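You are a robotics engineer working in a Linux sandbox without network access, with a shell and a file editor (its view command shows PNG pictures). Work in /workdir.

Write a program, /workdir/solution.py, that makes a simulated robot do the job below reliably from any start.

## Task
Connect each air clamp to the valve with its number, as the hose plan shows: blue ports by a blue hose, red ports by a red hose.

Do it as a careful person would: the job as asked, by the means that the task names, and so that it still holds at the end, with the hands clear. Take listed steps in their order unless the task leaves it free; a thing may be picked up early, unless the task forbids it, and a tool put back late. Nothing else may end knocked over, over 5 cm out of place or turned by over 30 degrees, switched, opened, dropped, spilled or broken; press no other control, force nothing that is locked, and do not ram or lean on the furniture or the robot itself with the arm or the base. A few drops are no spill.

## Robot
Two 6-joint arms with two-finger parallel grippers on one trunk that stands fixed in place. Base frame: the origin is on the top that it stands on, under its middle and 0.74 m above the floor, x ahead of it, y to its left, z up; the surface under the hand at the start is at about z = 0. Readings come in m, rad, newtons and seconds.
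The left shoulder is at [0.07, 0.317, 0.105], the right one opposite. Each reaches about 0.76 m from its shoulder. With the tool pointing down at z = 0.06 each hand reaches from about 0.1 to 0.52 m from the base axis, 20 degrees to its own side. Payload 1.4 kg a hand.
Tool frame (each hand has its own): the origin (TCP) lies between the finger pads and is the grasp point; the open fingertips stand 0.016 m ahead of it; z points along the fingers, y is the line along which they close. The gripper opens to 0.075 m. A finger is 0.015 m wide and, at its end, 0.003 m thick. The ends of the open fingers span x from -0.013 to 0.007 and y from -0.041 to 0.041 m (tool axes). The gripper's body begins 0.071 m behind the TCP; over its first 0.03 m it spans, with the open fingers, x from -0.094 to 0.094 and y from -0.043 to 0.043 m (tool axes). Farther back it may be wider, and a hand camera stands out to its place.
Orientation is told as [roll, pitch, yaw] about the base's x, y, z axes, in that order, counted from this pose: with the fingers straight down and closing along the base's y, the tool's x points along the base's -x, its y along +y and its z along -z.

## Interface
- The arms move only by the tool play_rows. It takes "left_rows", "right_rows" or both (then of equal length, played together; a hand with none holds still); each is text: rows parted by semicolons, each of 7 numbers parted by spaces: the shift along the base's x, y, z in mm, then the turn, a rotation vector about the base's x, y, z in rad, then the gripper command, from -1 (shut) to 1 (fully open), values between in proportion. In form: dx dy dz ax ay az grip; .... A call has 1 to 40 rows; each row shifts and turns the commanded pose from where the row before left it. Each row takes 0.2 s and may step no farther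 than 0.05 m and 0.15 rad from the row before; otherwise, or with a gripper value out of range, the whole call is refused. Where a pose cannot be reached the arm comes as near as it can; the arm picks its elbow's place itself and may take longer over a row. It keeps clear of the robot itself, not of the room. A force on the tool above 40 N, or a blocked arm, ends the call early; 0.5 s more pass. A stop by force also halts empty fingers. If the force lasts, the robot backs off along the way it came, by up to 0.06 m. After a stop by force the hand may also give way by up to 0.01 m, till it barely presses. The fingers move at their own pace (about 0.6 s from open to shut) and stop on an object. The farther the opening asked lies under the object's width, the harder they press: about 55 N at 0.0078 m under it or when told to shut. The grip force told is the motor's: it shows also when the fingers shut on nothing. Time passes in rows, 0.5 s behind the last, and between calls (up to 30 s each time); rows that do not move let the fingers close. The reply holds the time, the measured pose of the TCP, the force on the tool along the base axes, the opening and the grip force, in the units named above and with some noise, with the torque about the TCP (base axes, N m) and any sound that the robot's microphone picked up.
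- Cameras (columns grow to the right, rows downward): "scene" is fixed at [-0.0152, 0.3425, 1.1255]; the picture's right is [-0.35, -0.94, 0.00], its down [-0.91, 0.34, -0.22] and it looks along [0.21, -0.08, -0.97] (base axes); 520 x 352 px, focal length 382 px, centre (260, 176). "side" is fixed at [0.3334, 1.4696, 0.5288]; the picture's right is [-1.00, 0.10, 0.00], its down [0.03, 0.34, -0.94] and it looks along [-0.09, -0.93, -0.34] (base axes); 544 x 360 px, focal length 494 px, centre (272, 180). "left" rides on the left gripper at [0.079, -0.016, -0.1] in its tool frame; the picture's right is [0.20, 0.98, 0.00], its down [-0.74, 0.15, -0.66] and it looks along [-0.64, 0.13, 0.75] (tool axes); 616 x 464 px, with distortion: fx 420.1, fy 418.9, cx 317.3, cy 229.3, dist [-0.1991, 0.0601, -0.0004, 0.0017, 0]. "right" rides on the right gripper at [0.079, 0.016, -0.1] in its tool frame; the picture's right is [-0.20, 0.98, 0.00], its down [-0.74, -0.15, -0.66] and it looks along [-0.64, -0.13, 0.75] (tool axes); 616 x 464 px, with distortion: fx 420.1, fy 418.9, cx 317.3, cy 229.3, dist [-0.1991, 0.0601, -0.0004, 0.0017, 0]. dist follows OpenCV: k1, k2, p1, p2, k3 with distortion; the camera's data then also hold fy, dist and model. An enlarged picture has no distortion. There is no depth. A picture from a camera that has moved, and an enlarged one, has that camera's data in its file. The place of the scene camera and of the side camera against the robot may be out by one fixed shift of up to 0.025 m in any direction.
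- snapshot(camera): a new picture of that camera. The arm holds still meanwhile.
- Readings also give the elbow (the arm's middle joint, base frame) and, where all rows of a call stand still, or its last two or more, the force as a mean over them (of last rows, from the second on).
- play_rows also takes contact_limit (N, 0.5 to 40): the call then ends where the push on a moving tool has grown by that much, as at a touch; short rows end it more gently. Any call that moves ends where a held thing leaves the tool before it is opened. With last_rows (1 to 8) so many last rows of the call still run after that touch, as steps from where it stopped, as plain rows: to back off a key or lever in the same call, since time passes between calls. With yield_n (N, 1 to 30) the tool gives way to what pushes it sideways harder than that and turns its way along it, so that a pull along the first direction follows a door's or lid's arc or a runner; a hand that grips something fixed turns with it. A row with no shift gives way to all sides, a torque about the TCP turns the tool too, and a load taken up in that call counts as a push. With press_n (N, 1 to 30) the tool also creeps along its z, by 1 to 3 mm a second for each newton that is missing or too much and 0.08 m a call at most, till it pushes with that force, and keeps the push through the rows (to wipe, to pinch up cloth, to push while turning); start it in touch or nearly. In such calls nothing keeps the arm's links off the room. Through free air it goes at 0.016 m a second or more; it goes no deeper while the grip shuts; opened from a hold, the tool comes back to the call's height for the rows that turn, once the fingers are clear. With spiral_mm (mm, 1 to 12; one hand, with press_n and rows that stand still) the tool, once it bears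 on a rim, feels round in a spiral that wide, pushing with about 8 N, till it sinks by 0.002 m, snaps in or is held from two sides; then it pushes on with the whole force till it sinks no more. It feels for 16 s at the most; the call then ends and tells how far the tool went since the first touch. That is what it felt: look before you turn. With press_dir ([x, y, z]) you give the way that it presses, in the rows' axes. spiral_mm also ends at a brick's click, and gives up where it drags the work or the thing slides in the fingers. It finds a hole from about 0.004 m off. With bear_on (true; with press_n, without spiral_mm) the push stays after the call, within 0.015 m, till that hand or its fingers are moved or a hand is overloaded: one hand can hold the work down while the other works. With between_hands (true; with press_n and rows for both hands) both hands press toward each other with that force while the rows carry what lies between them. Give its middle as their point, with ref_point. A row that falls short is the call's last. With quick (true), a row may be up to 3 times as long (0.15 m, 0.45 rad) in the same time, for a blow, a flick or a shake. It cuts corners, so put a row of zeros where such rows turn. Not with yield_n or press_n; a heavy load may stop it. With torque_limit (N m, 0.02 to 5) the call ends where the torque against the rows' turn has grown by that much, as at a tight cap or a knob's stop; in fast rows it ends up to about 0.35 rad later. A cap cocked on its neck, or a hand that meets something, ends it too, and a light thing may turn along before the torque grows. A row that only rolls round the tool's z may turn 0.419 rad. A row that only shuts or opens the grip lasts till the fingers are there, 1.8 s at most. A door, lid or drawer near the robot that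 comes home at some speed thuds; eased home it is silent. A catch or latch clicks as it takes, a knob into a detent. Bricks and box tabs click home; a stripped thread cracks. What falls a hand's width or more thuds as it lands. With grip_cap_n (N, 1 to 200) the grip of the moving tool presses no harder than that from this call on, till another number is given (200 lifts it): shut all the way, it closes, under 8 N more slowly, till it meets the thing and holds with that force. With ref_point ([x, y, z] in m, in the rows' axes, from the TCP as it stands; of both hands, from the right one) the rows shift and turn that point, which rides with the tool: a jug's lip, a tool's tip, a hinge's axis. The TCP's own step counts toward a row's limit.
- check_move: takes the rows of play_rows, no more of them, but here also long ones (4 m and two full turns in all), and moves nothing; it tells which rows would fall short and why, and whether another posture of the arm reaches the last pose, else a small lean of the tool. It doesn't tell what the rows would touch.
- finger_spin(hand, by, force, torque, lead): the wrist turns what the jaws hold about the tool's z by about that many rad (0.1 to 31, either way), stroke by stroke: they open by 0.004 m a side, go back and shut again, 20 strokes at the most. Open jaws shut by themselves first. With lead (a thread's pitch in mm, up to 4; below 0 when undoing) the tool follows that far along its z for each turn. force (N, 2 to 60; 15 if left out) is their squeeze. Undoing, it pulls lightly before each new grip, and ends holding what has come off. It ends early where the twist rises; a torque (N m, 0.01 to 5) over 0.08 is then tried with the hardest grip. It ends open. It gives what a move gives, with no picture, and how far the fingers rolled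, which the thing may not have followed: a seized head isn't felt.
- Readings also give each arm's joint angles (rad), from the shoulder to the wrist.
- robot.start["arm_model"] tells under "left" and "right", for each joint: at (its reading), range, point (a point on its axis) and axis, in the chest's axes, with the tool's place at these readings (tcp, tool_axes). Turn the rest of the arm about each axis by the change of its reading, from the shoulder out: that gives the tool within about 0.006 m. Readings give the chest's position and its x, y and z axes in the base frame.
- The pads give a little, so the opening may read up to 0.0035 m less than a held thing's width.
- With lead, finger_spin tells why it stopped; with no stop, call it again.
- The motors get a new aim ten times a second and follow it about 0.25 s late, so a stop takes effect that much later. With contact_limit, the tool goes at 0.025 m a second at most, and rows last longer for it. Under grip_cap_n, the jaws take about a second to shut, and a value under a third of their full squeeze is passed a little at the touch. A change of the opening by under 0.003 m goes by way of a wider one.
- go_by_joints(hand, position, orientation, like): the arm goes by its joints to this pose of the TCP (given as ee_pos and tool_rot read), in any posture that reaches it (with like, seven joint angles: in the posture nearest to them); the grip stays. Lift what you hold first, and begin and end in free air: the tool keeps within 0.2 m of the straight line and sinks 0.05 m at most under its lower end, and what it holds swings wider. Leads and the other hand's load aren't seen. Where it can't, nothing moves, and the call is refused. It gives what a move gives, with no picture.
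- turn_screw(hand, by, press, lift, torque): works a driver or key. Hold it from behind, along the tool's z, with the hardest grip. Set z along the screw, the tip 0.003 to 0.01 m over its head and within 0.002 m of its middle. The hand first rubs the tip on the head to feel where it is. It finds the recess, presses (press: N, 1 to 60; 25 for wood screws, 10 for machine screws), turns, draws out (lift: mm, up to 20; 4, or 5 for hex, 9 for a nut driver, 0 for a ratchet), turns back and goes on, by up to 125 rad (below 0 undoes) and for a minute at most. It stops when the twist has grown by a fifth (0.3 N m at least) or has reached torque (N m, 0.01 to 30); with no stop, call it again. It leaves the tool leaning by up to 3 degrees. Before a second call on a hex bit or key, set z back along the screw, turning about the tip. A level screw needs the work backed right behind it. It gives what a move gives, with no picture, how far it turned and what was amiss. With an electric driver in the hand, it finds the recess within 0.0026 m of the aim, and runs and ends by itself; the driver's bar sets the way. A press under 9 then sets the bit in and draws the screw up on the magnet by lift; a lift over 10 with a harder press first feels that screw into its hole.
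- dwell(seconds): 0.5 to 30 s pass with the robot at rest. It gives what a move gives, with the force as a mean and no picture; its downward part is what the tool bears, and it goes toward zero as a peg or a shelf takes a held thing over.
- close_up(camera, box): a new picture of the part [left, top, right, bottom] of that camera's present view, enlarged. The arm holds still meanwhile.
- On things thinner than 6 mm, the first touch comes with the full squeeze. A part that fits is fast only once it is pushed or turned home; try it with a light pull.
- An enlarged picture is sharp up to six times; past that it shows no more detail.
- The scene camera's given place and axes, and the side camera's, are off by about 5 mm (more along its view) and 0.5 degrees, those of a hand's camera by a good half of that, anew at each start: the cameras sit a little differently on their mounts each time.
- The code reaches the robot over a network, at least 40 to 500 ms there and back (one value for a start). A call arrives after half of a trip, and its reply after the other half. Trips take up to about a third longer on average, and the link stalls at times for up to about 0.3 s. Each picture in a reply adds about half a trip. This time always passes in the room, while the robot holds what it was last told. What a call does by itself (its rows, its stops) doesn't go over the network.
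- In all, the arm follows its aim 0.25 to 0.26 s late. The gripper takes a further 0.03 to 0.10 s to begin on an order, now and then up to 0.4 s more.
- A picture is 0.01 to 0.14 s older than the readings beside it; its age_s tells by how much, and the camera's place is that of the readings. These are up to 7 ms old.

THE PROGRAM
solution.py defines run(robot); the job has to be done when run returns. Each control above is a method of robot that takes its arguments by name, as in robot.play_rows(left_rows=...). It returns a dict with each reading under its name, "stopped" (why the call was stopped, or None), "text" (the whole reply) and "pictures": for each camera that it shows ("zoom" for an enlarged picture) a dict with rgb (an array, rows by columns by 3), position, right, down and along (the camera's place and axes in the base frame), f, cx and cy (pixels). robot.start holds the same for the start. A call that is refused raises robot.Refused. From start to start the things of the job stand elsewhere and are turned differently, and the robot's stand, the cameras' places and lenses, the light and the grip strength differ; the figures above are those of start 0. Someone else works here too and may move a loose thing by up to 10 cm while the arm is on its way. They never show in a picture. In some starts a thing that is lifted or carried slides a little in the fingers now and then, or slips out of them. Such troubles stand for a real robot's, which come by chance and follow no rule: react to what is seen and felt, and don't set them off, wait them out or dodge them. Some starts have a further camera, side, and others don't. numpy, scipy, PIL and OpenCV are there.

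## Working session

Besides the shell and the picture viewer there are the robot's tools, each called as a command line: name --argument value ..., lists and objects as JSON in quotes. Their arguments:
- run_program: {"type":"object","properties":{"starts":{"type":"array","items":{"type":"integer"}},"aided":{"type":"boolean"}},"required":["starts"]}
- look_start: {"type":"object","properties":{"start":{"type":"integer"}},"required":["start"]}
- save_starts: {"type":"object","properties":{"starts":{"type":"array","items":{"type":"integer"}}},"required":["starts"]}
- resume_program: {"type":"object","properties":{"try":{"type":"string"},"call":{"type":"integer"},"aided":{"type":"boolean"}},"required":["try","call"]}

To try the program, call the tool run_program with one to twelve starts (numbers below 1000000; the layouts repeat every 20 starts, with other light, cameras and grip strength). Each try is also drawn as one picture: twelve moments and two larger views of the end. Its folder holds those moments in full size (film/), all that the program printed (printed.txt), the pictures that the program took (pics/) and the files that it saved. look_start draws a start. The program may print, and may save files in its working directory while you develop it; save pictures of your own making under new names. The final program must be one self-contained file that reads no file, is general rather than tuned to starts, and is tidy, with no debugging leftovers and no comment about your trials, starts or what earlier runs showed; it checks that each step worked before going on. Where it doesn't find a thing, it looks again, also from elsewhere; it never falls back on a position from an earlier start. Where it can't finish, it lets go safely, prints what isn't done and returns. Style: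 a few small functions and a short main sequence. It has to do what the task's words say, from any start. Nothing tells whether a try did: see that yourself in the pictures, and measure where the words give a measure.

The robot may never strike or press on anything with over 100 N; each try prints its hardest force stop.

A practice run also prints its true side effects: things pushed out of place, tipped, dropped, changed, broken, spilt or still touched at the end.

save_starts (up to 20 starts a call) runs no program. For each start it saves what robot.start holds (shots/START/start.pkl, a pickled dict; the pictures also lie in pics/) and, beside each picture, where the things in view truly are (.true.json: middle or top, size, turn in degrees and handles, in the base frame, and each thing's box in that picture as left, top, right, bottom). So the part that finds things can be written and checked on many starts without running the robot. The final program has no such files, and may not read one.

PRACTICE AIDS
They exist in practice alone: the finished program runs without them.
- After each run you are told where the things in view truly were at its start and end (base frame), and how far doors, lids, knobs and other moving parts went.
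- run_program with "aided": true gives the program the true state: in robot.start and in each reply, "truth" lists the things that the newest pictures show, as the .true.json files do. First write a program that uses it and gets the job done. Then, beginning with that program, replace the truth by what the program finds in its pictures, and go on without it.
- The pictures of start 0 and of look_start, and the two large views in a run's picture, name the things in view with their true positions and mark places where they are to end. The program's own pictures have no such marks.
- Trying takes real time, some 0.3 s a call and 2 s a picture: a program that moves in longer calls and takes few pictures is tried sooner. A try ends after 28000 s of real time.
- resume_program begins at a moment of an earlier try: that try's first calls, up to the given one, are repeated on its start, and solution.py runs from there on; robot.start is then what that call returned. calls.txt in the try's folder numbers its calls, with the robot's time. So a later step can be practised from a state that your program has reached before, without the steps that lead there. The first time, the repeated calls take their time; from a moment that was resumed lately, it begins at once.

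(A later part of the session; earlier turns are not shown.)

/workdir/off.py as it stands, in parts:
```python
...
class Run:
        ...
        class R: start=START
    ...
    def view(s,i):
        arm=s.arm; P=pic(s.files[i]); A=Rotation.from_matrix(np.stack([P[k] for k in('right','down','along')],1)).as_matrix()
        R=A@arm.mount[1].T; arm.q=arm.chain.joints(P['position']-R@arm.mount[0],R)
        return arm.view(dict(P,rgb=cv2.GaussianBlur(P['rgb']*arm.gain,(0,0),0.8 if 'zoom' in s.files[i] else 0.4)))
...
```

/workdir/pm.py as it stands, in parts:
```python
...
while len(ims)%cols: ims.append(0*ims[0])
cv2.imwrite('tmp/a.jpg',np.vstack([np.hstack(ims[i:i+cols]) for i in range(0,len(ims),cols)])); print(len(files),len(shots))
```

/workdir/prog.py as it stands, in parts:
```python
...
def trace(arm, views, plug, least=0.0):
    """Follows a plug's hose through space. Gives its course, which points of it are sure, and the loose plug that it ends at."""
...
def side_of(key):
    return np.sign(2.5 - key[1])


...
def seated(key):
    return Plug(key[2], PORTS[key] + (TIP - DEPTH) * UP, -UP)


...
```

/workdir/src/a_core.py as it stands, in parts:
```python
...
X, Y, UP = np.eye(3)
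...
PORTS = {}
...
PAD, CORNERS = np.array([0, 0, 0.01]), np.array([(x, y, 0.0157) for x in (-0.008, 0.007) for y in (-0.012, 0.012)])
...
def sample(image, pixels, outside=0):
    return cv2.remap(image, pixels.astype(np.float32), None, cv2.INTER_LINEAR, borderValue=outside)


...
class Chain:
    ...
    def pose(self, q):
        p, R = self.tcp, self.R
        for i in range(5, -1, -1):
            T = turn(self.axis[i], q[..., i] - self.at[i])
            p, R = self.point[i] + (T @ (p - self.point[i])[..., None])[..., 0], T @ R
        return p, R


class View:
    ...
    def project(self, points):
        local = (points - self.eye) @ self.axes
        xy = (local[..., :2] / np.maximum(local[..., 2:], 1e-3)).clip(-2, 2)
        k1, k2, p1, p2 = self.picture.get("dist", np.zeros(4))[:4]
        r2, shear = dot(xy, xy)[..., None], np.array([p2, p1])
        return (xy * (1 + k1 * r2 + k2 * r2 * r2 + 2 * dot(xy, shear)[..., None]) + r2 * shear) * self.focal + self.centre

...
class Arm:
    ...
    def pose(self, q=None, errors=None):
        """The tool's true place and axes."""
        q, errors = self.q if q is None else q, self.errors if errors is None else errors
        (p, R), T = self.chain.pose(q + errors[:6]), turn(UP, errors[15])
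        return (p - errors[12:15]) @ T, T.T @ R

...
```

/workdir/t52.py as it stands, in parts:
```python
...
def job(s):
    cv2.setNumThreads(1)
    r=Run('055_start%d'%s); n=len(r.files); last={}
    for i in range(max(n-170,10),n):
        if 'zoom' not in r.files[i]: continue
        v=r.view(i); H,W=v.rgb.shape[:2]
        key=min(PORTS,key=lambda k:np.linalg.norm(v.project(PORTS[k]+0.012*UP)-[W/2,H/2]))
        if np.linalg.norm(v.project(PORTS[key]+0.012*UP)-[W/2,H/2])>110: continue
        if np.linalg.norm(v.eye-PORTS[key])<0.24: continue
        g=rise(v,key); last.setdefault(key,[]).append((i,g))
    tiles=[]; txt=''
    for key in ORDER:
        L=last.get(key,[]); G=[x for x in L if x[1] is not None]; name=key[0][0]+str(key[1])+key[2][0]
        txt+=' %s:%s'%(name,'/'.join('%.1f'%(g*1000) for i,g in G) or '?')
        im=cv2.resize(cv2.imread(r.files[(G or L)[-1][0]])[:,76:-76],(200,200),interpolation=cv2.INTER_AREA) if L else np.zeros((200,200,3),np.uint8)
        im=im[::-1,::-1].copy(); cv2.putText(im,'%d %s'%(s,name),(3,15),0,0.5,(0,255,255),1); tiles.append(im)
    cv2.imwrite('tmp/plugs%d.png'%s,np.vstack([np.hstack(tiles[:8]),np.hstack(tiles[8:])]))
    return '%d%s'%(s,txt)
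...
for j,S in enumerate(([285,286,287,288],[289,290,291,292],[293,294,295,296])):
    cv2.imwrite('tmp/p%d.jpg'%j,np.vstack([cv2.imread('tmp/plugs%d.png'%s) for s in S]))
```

View /workdir/tmp/p0.jpg

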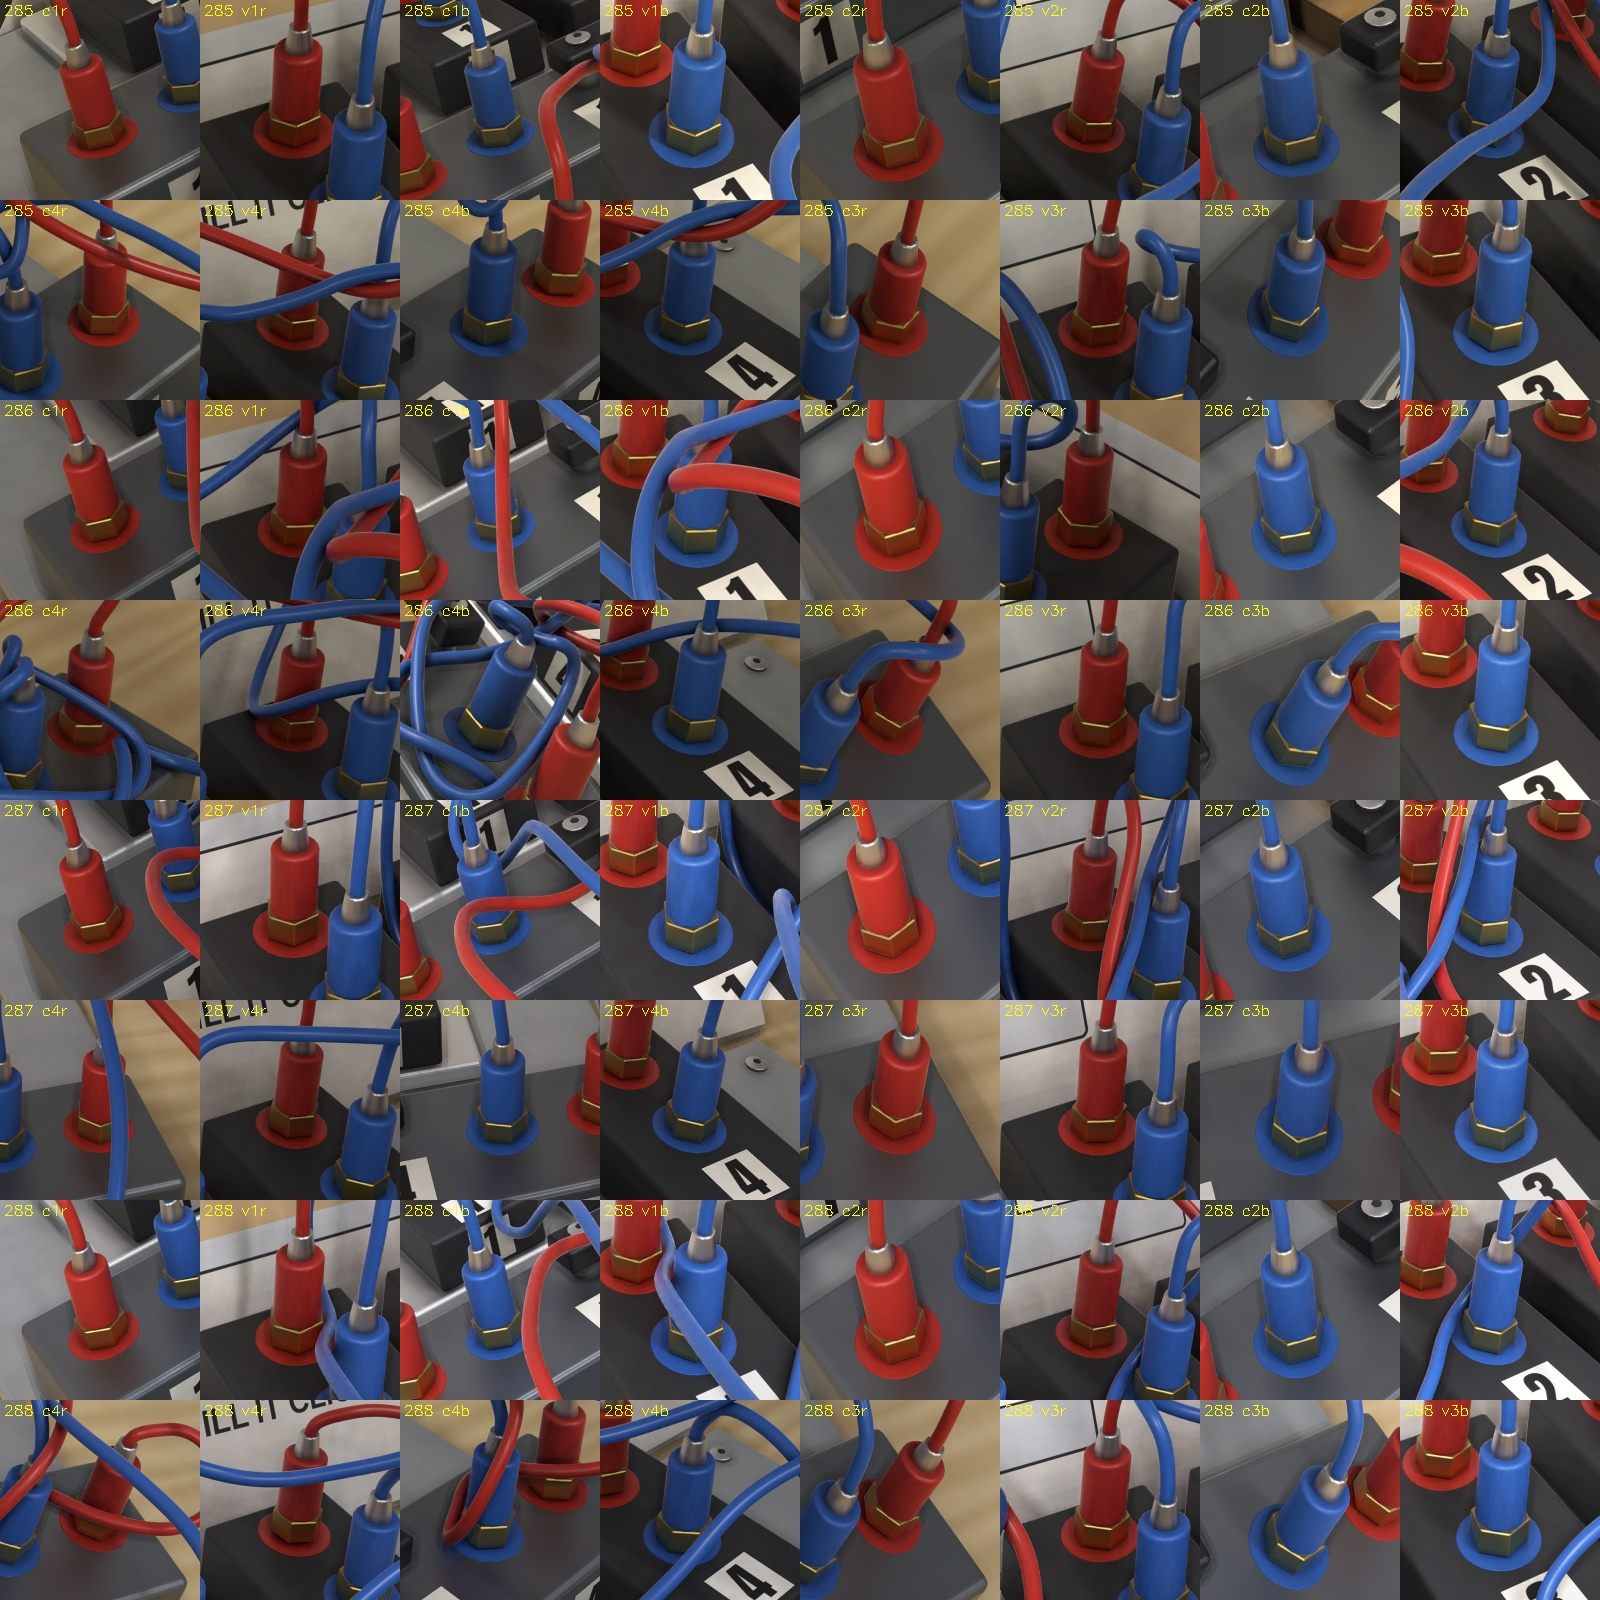

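View /workdir/tmp/p1.jpg

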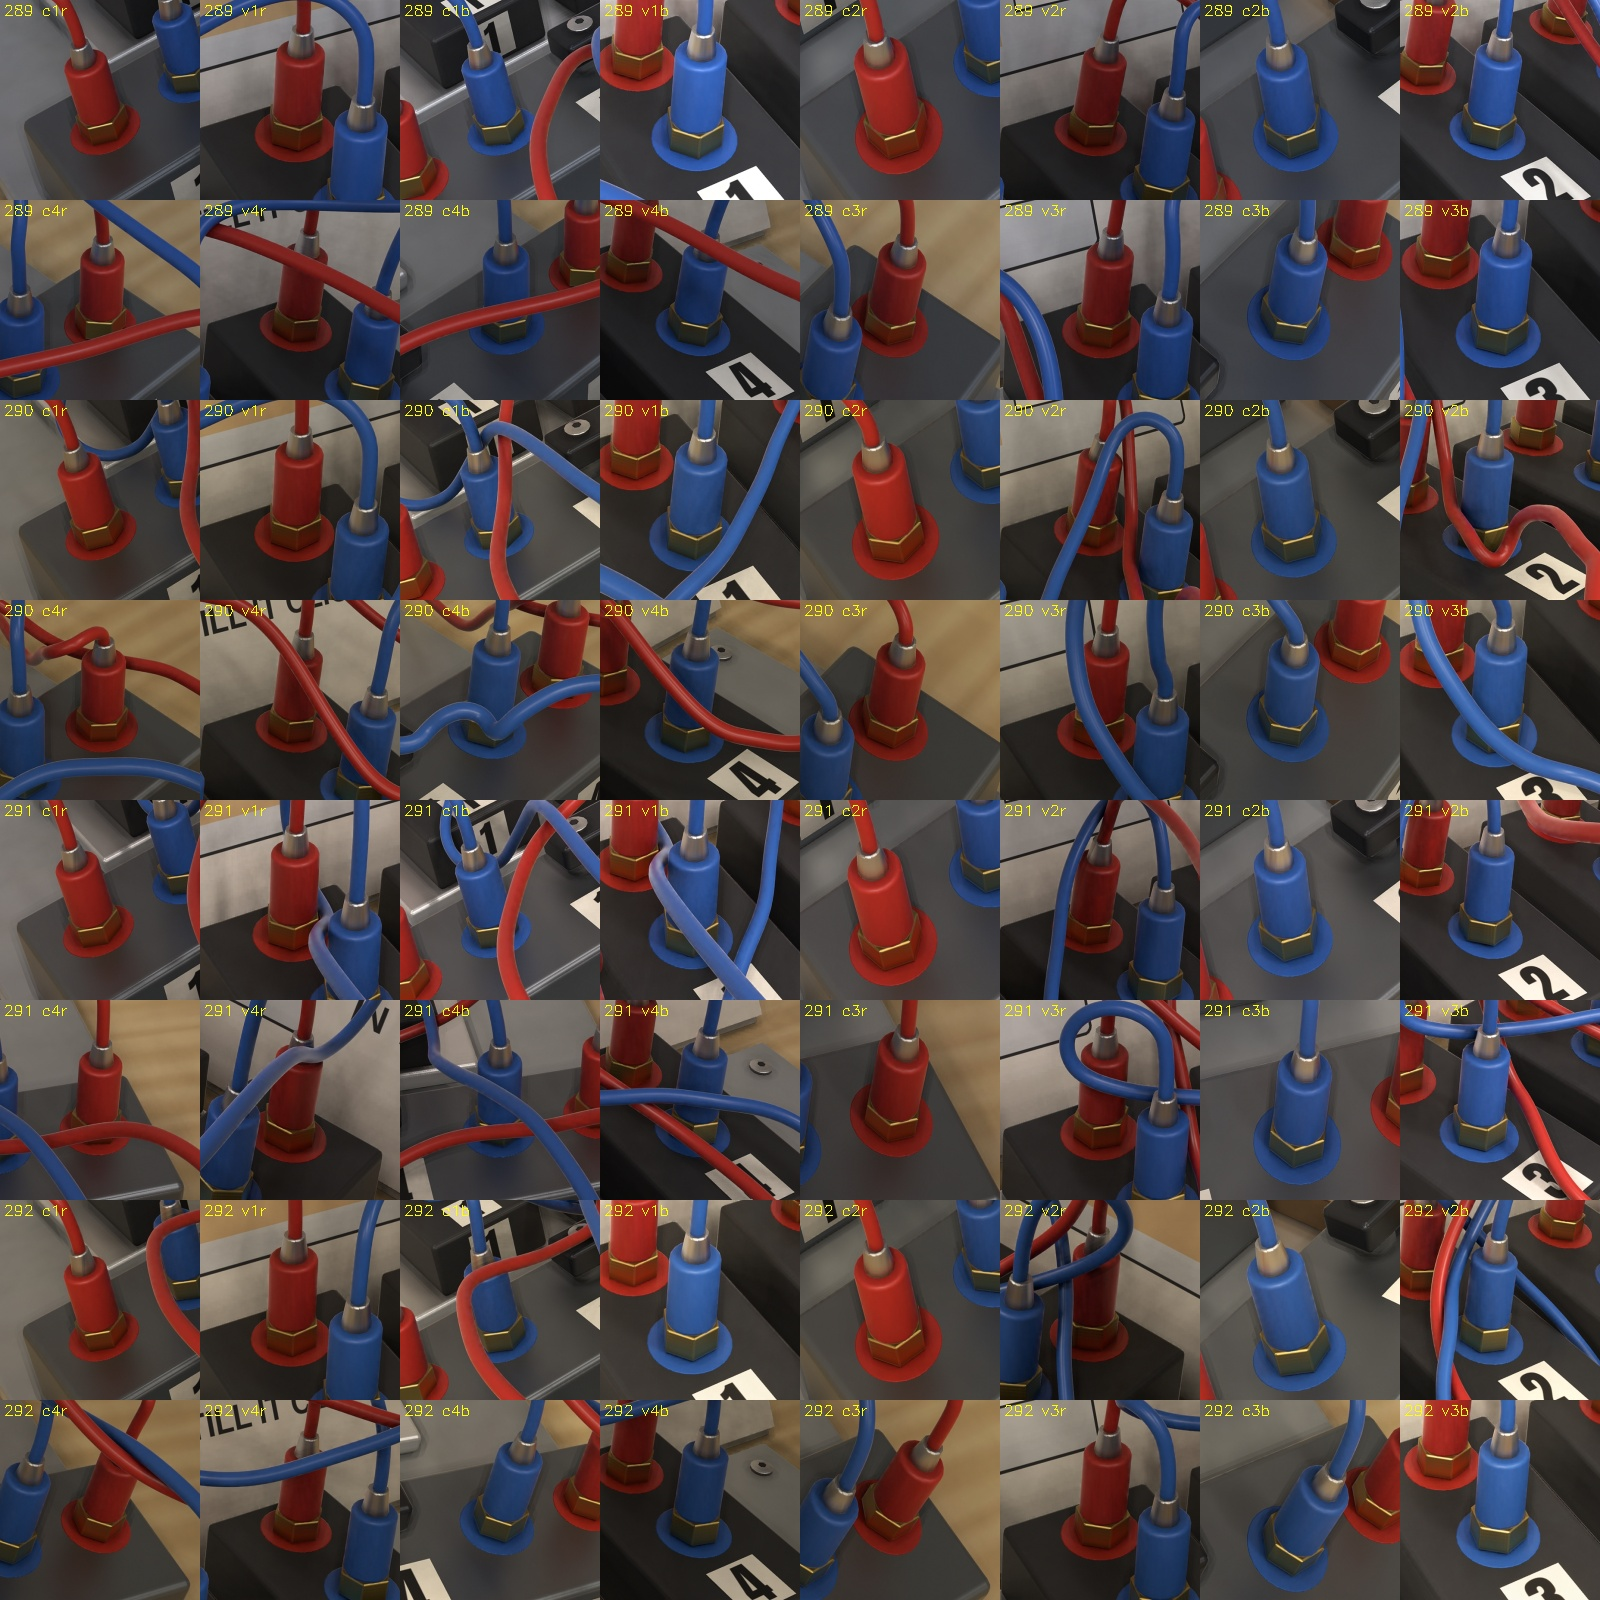

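View /workdir/tmp/p2.jpg

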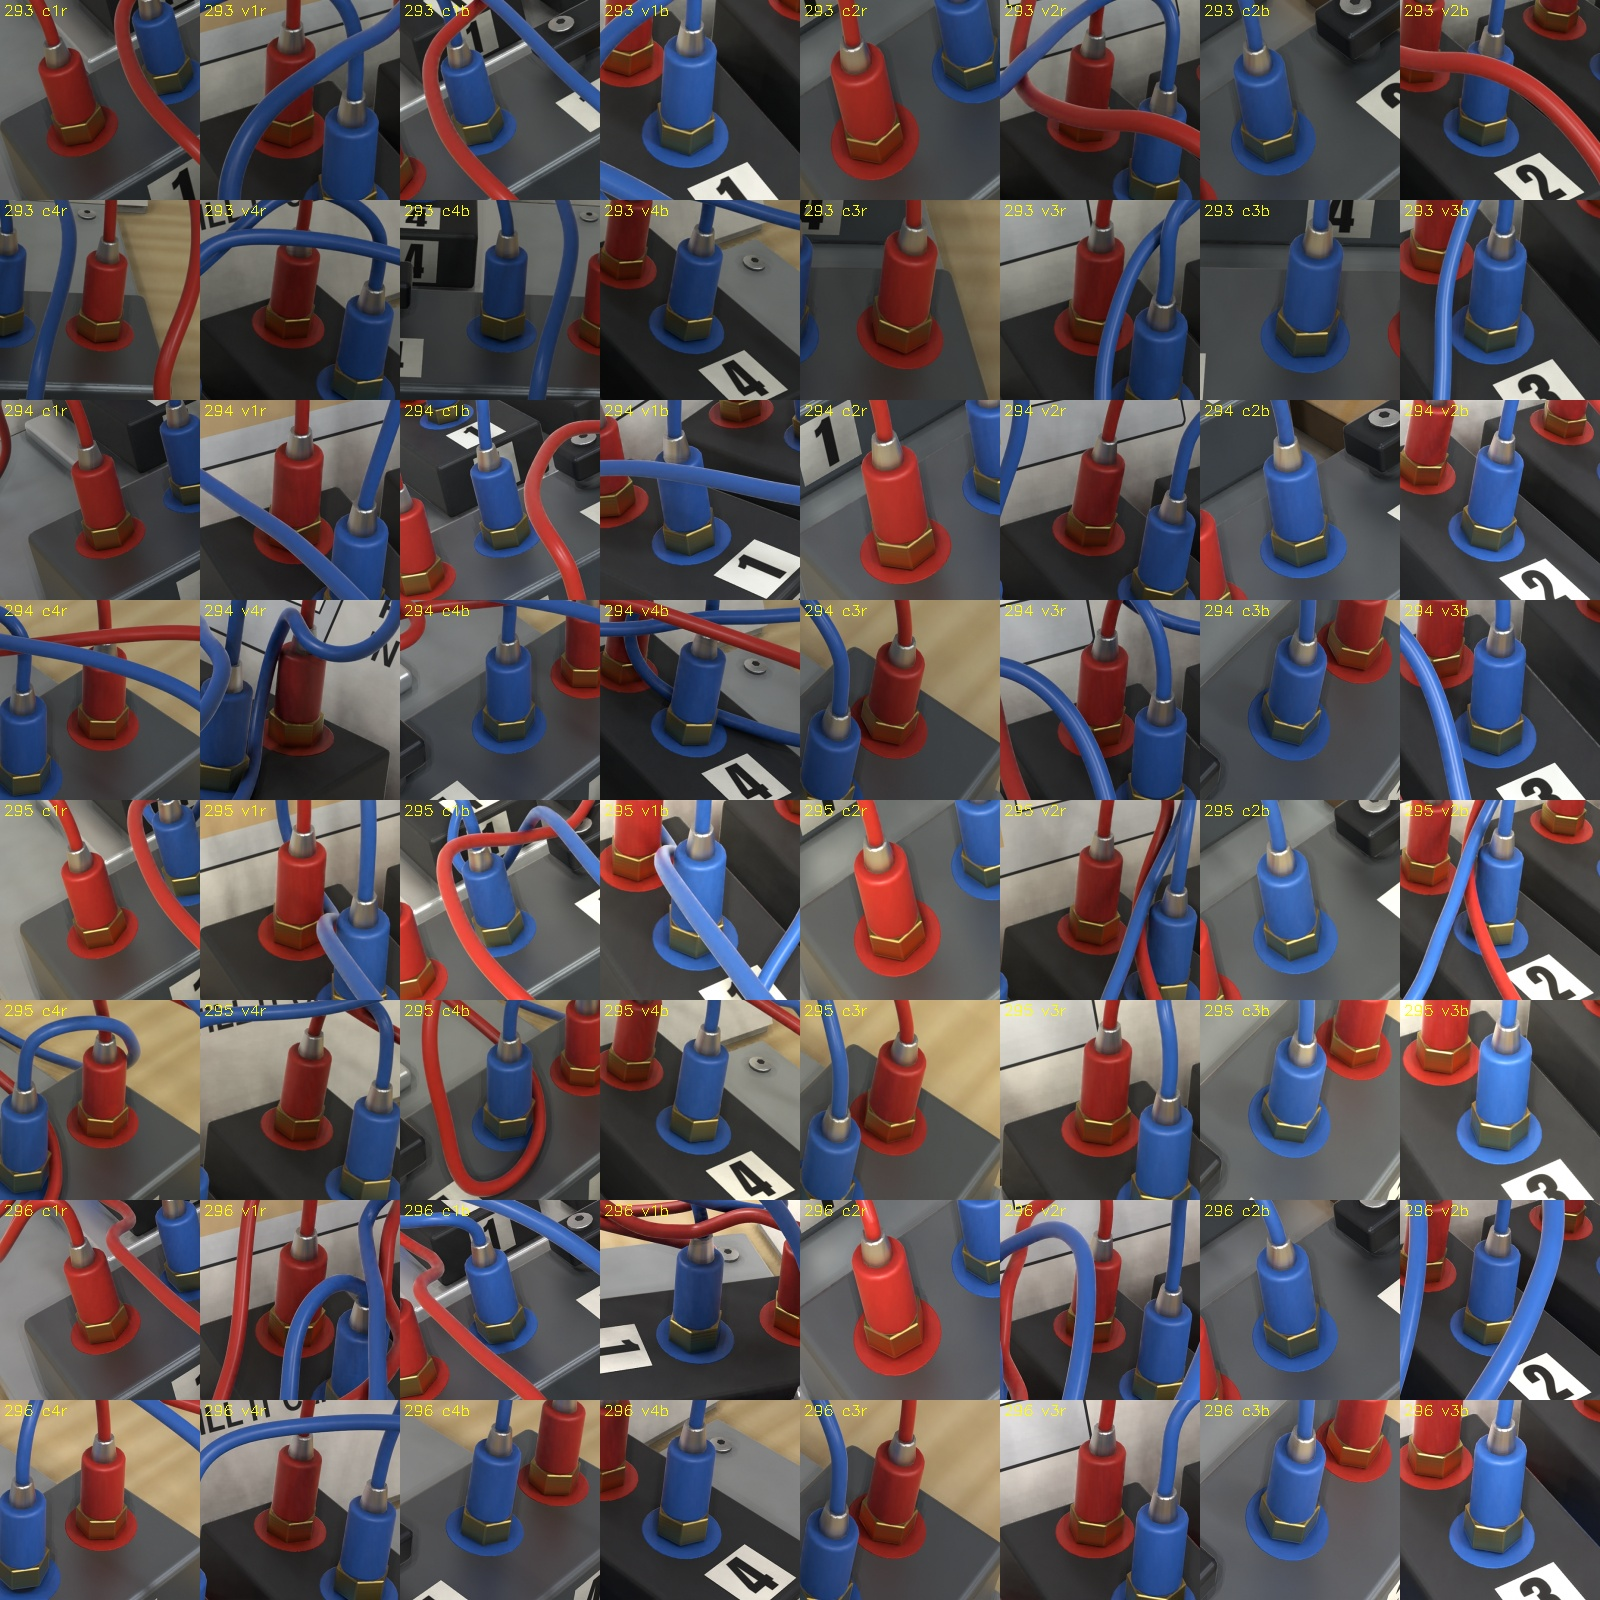

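```bash
cd /workdir && cat > t53.py <<'E'
from off import *
import sys,multiprocessing as mp
NEED={285:[('blue',1)],286:[('red',-1)],287:[('red',-1)],288:[('red',-1)],289:[('red',-1)],290:[('red',-1),('blue',-1)],291:[('red',-1)],292:[('blue',1)],293:[('red',-1)],294:[('red',-1)],295:[('red',-1)],296:[('red',-1)]}
nm=lambda key:key[0][0]+str(key[1])+key[2][0]
def job(s):
    cv2.setNumThreads(1)
    r=Run('055_start%d'%s); arm=r.arm; I=[i for i,f in enumerate(r.files) if 'left' in f][-(6 if s in (286,296) else 11):]
    V=[r.view(i) for i in I]; txt=''
    for colour,side in NEED[s]:
        pts=np.array([(x,side*y,z) for x in (-0.09,0,0.08,0.15,0.2) for y in (0.03,0.12,0.2) for z in (0.06,0.14)])
        cover=[sample(arm.unhidden,v.project(pts)[None]).mean() for v in V]; o=np.argsort(cover)[::-1]
        keys=[k for k in PORTS if k[2]==colour and side_of(k)==side]; arm.loose=[seated(k) for k in keys]
        for k,p in zip(keys,arm.loose):
            e=trace(arm,[V[j] for j in o[:7]],p)[2]; txt+=' %s>%s'%(nm(k),[nm(k2) for k2,p2 in zip(keys,arm.loose) if p2 is e][0] if e else '?')
    ims=[cv2.imread(r.files[I[j]])[:380] for j in o[:3]]; cv2.putText(ims[0],str(s),(5,370),0,1,(0,255,255),2)
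    cv2.imwrite('tmp/end%d.png'%s,np.hstack(ims))
    return '%d%s'%(s,txt)
with mp.Pool(2) as p: print('\n'.join(p.map(job,range(285,297))))
for j,S in enumerate(([285,286,287,288],[289,290,291,292],[293,294,295,296])):
    cv2.imwrite('tmp/p%d.jpg'%j,np.vstack([cv2.imread('tmp/end%d.png'%s) for s in S]))
E
OMP_NUM_THREADS=1 timeout 400 python3 t53.py
```

```text
285 v1b>c1b c1b>? v2b>c2b c2b>v2b
286 v3r>? c3r>? v4r>? c4r>c3r
287 v3r>c3r c3r>v3r v4r>? c4r>v4r
288 v3r>c3r c3r>v3r v4r>c4r c4r>v4r
289 v3r>c3r c3r>? v4r>c4r c4r>v4r
290 v3r>c3r c3r>v3r v4r>c3r c4r>v4r v3b>c3b c3b>v3b v4b>? c4b>?
291 v3r>c3r c3r>v4r v4r>c3r c4r>v4r
292 v1b>c2b c1b>? v2b>? c2b>?
293 v3r>c4r c3r>v3r v4r>? c4r>?
294 v3r>? c3r>? v4r>c4r c4r>?
295 v3r>? c3r>v3r v4r>? c4r>?
296 v3r>? c3r>? v4r>v3r c4r>?
```

View /workdir/tmp/p1.jpg

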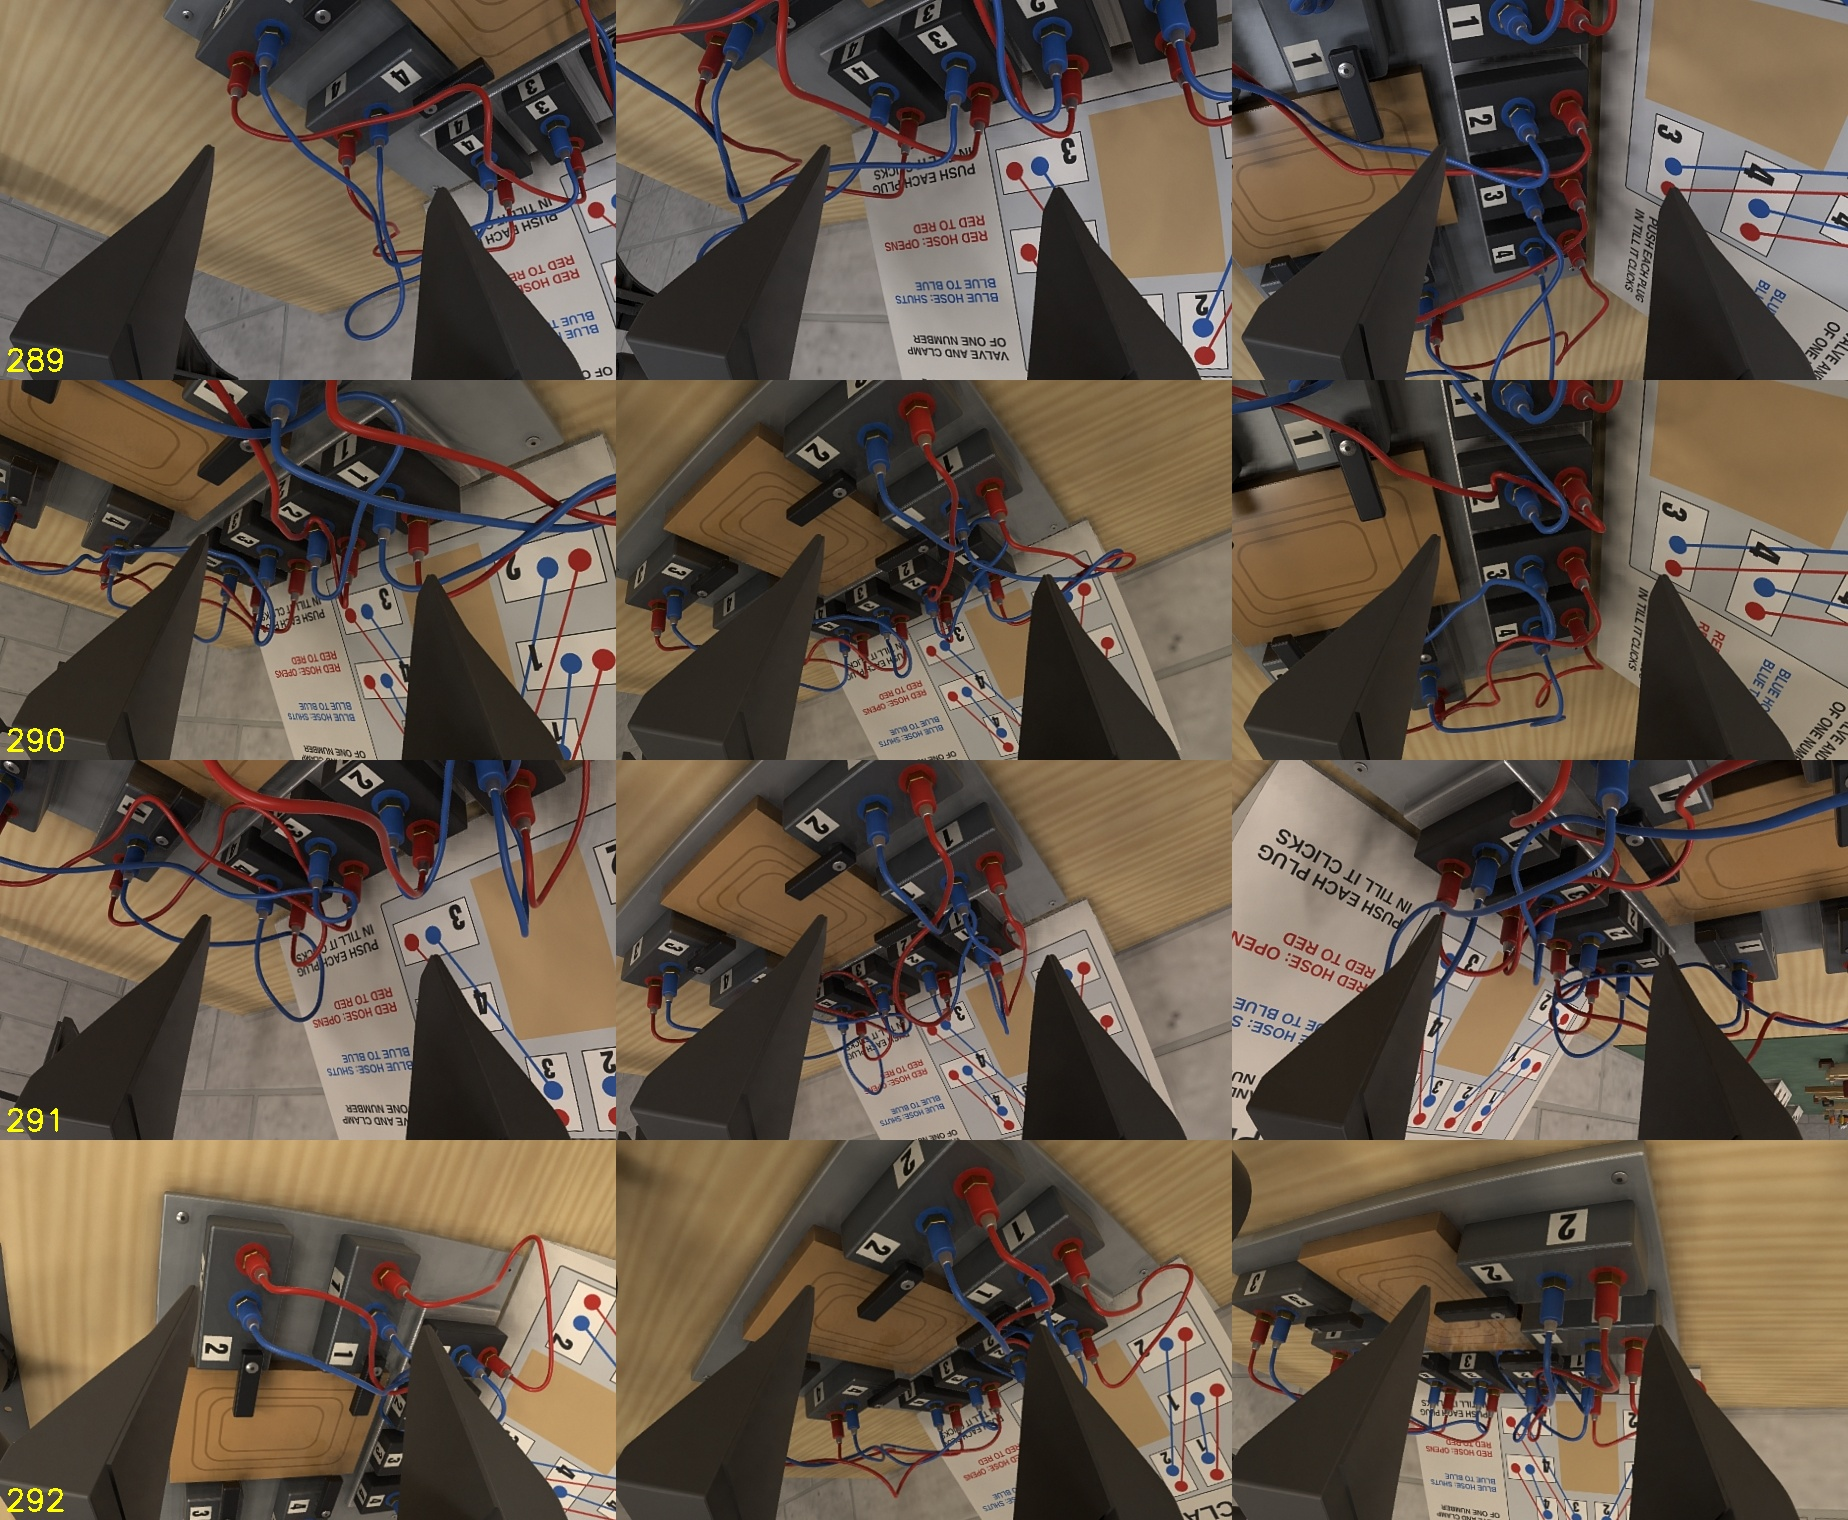

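```bash
cd /workdir && cat > t54.py <<'E'
from off import *
import sys,itertools,multiprocessing as mp
NEED={285:['1b'],286:['4r'],287:['4r'],288:['4r'],289:['4r'],290:['4r','4b'],291:['4r'],292:['1b'],293:['4r'],294:['4r'],295:['4r'],296:['4r']}
nm=lambda key:key[0][0]+str(key[1])+key[2][0]
def job(s):
    cv2.setNumThreads(1)
    r=Run('055_start%d'%s); arm=r.arm; seq=[]
    for i,f in enumerate(r.files):
        if 'zoom' not in f: continue
        v=r.view(i); p,R=arm.pose()
        d={k:min(np.linalg.norm(p+R@(PAD+t*UP)-PORTS[k]-0.03*UP) for t in (0,0.05)) for k in PORTS}; k=min(d,key=d.get)
        if d[k]<0.025 and R[2,0]<-0.25: seq.append((i,nm(k)))
    for w in NEED[s]:
        first=min(i for i,n in seq if n=='c'+{'1':'2','4':'3'}[w[0]]+w[1]); last=max(i for i,n in seq if n[1:]==w and i<first)
        I=[i for i in range(last,first) if 'left' in r.files[i]][:7]; side=1 if w[0]=='1' else -1
        pts=np.array([(x,side*y,z) for x in (0,0.08,0.15,0.2) for y in (0.08,0.16,0.24) for z in (0.05,0.14)])
        I=sorted(I,key=lambda i:-sample(arm.unhidden,r.view(i).project(pts)[None]).mean())[:2]
        im=np.hstack([cv2.imread(r.files[i])[:350] for i in I]); cv2.putText(im,'%d %s'%(s,w),(5,340),0,1,(0,255,255),2); cv2.imwrite('tmp/mid%d%s.png'%(s,w),cv2.resize(im,None,fx=0.78,fy=0.78,interpolation=cv2.INTER_AREA))
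    return '%d %s'%(s,' '.join(n for n,_ in itertools.groupby(n for i,n in seq)))
with mp.Pool(2) as p: print('\n'.join(p.map(job,range(285,297))))
M=[cv2.imread(f) for f in sorted(glob.glob('tmp/mid2*.png'))]; M+=[0*M[0]]*(len(M)%2)
cv2.imwrite('tmp/a.jpg',np.vstack([np.hstack(M[i:i+2]) for i in range(0,len(M),2)]))
E
OMP_NUM_THREADS=1 timeout 500 python3 t54.py
```

```text
285 c1r v1r c1b v1b c2r v2r c2b v2b v2r v2b c4r v4r c4b v4b c4b v4b c3r v3r v3b c3b c3r c3b v3b
286 c1r v1r c1b v1b c2r v2r c2b v2b v2r v2b c4r v4r c4b c4r c4b c4r c4b v4b c3r v3r c3b v3b v3r v3b c4r c4b c4r c4b
287 c1r v1r c1b v1b c2r v2r c2b v2r v2b c4r v4r c4b v4b c3r v3r c3r c3b v3b
288 c1r v1r c1b v1b c2r v2r c2b v2b c4r v4r c4b v4b c3r v4b c4b c4r c4b c4r c4b v3r c3r c3b v3r v3b
289 c1r v1r c1b v1b c2r v2r c2b v2r v2b c4r v4r c4b v4b c3r v3r c3r c3b v3r v3b
290 c1r v1r c1b v1b c2r v2r c2b v2b v2r v2b c4r v4r c4b v4b c3r v3r c4b v4b c4b v4b c3b c3r c3b v3r v3b
291 c1r v1r c1b v1b c2r v2r c2b v2b c4r v4r c4b v4b c3r v3r c3b v3r v3b v3r v3b
292 c1r v1r c1b v1b c2r v2r c2b c2r c2b v2b c4r v4r c4b v4b c3r c3b v3r c3r c3b v3b c2b
293 c1r v1r c1b v1b c2r v2r c2r c2b v2b v2r v2b c4r v4r c4b v4b v4r v4b c3r v3r c3r c3b v3b
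294 c1r v1r c1b v1b v1r v1b c2r v2r c2b v2r v2b c4r c4b v4r c4b v4b c3r v3r c3r c3b v3b
295 c1r v1r c1b v1b c2r v2r c2b v2r v2b c4r v4r c4b v4b c3r v3r c3b v3r v3b
296 c1r v1r c1b c1r c1b v1b c2r v2r v1b v2r c2b v2b v2r v2b c4r v4r c4b v4b c3r v4b v3r c3r c3b v3b c4b
```

View /workdir/tmp/a.jpg

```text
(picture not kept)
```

```bash
cd /workdir && cmp solution.py tmp/final_v2.py && python3 -c "import solution; print('ok')" && wc -l solution.py && ls runs/055_start290 runs/055_start290/film && ls runs/055_start290/pics | wc -l && tail -60 runs/055_start290/printed.txt && cat pm.py | head -40
```

```text
ok
1288 solution.py
runs/055_start290:
calls.txt
film
film.png
pics
printed.txt
solution.py

runs/055_start290/film:
00_0s.png
01_78s.png
02_169s.png
03_344s.png
04_666s.png
05_925s.png
06_1138s.png
07_1556s.png
08_2121s.png
09_2612s.png
10_3047s.png
11_3407s.png
1170
valve 4, red port: the plug slipped out of the fingers
valve 3, red port: the plug is not seen between the fingers
clamp 4, blue port: its plug could not be picked up
clamp 4, blue port: its plug does not sit well between the fingers
clamp 4, blue port: its plug could not be picked up
valve 4, blue port: the arm caught on something
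clamp 4, blue port: the plug does not sit well between the fingers
clamp 4, blue port: its plug could not be picked up
clamp 3, blue port: its plug could not be picked up
clamp 3, blue port: its plug could not be picked up
All eight hoses are connected.
# pm.py run from to [cols] [scale]: montage of the program's pictures with call number, time and tool place
import sys,glob,json,cv2,numpy as np,re
run='runs/'+sys.argv[1]; L=[int(v) for v in sys.argv[2].split(",")]; a,b=L[0],int(sys.argv[3]); cols=int(sys.argv[4]) if len(sys.argv)>4 else 6; sc=float(sys.argv[5]) if len(sys.argv)>5 else 0.5
calls=[l.split() for l in open(run+'/calls.txt')]; shots=[c for c in calls if c[3] in('snapshot','close_up')]
files=sorted([f for f in glob.glob(run+'/pics/*.png') if not f.split('/')[-1].startswith('000_')],key=lambda f:int(f.split('/')[-1].split('_')[0]))
ims=[]
for i,f in enumerate(files):
    if not (a<=i<=b or i in L): continue
    j=json.load(open(f[:-3]+'json')); im=cv2.resize(cv2.imread(f),(int(616*sc),int(464*sc)),interpolation=cv2.INTER_AREA); im=np.clip(im*1.25,0,255).astype(np.uint8)
    e=(np.array(j['position'])-[0.355,0.25,0])*1000
    cv2.putText(im,'%d c%s %ss'%(i,shots[i][0],shots[i][1][:-2]),(3,14),0,0.5,(0,255,255),1); cv2.putText(im,'%.0f %.0f %.0f'%tuple(e),(3,im.shape[0]-5),0,0.5,(0,255,255),1); ims.append(im)
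while len(ims)%cols: ims.append(0*ims[0])
cv2.imwrite('tmp/a.jpg',np.vstack([np.hstack(ims[i:i+cols]) for i in range(0,len(ims),cols)])); print(len(files),len(shots))
```

View /workdir/runs/055_start290/film/11_3407s.png

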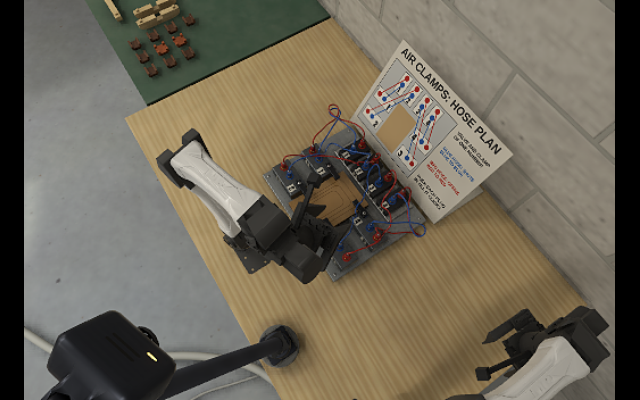

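```bash
cd /workdir && python3 pm.py 055_start290 545 585 7 0.45
```

```text
581 581
```

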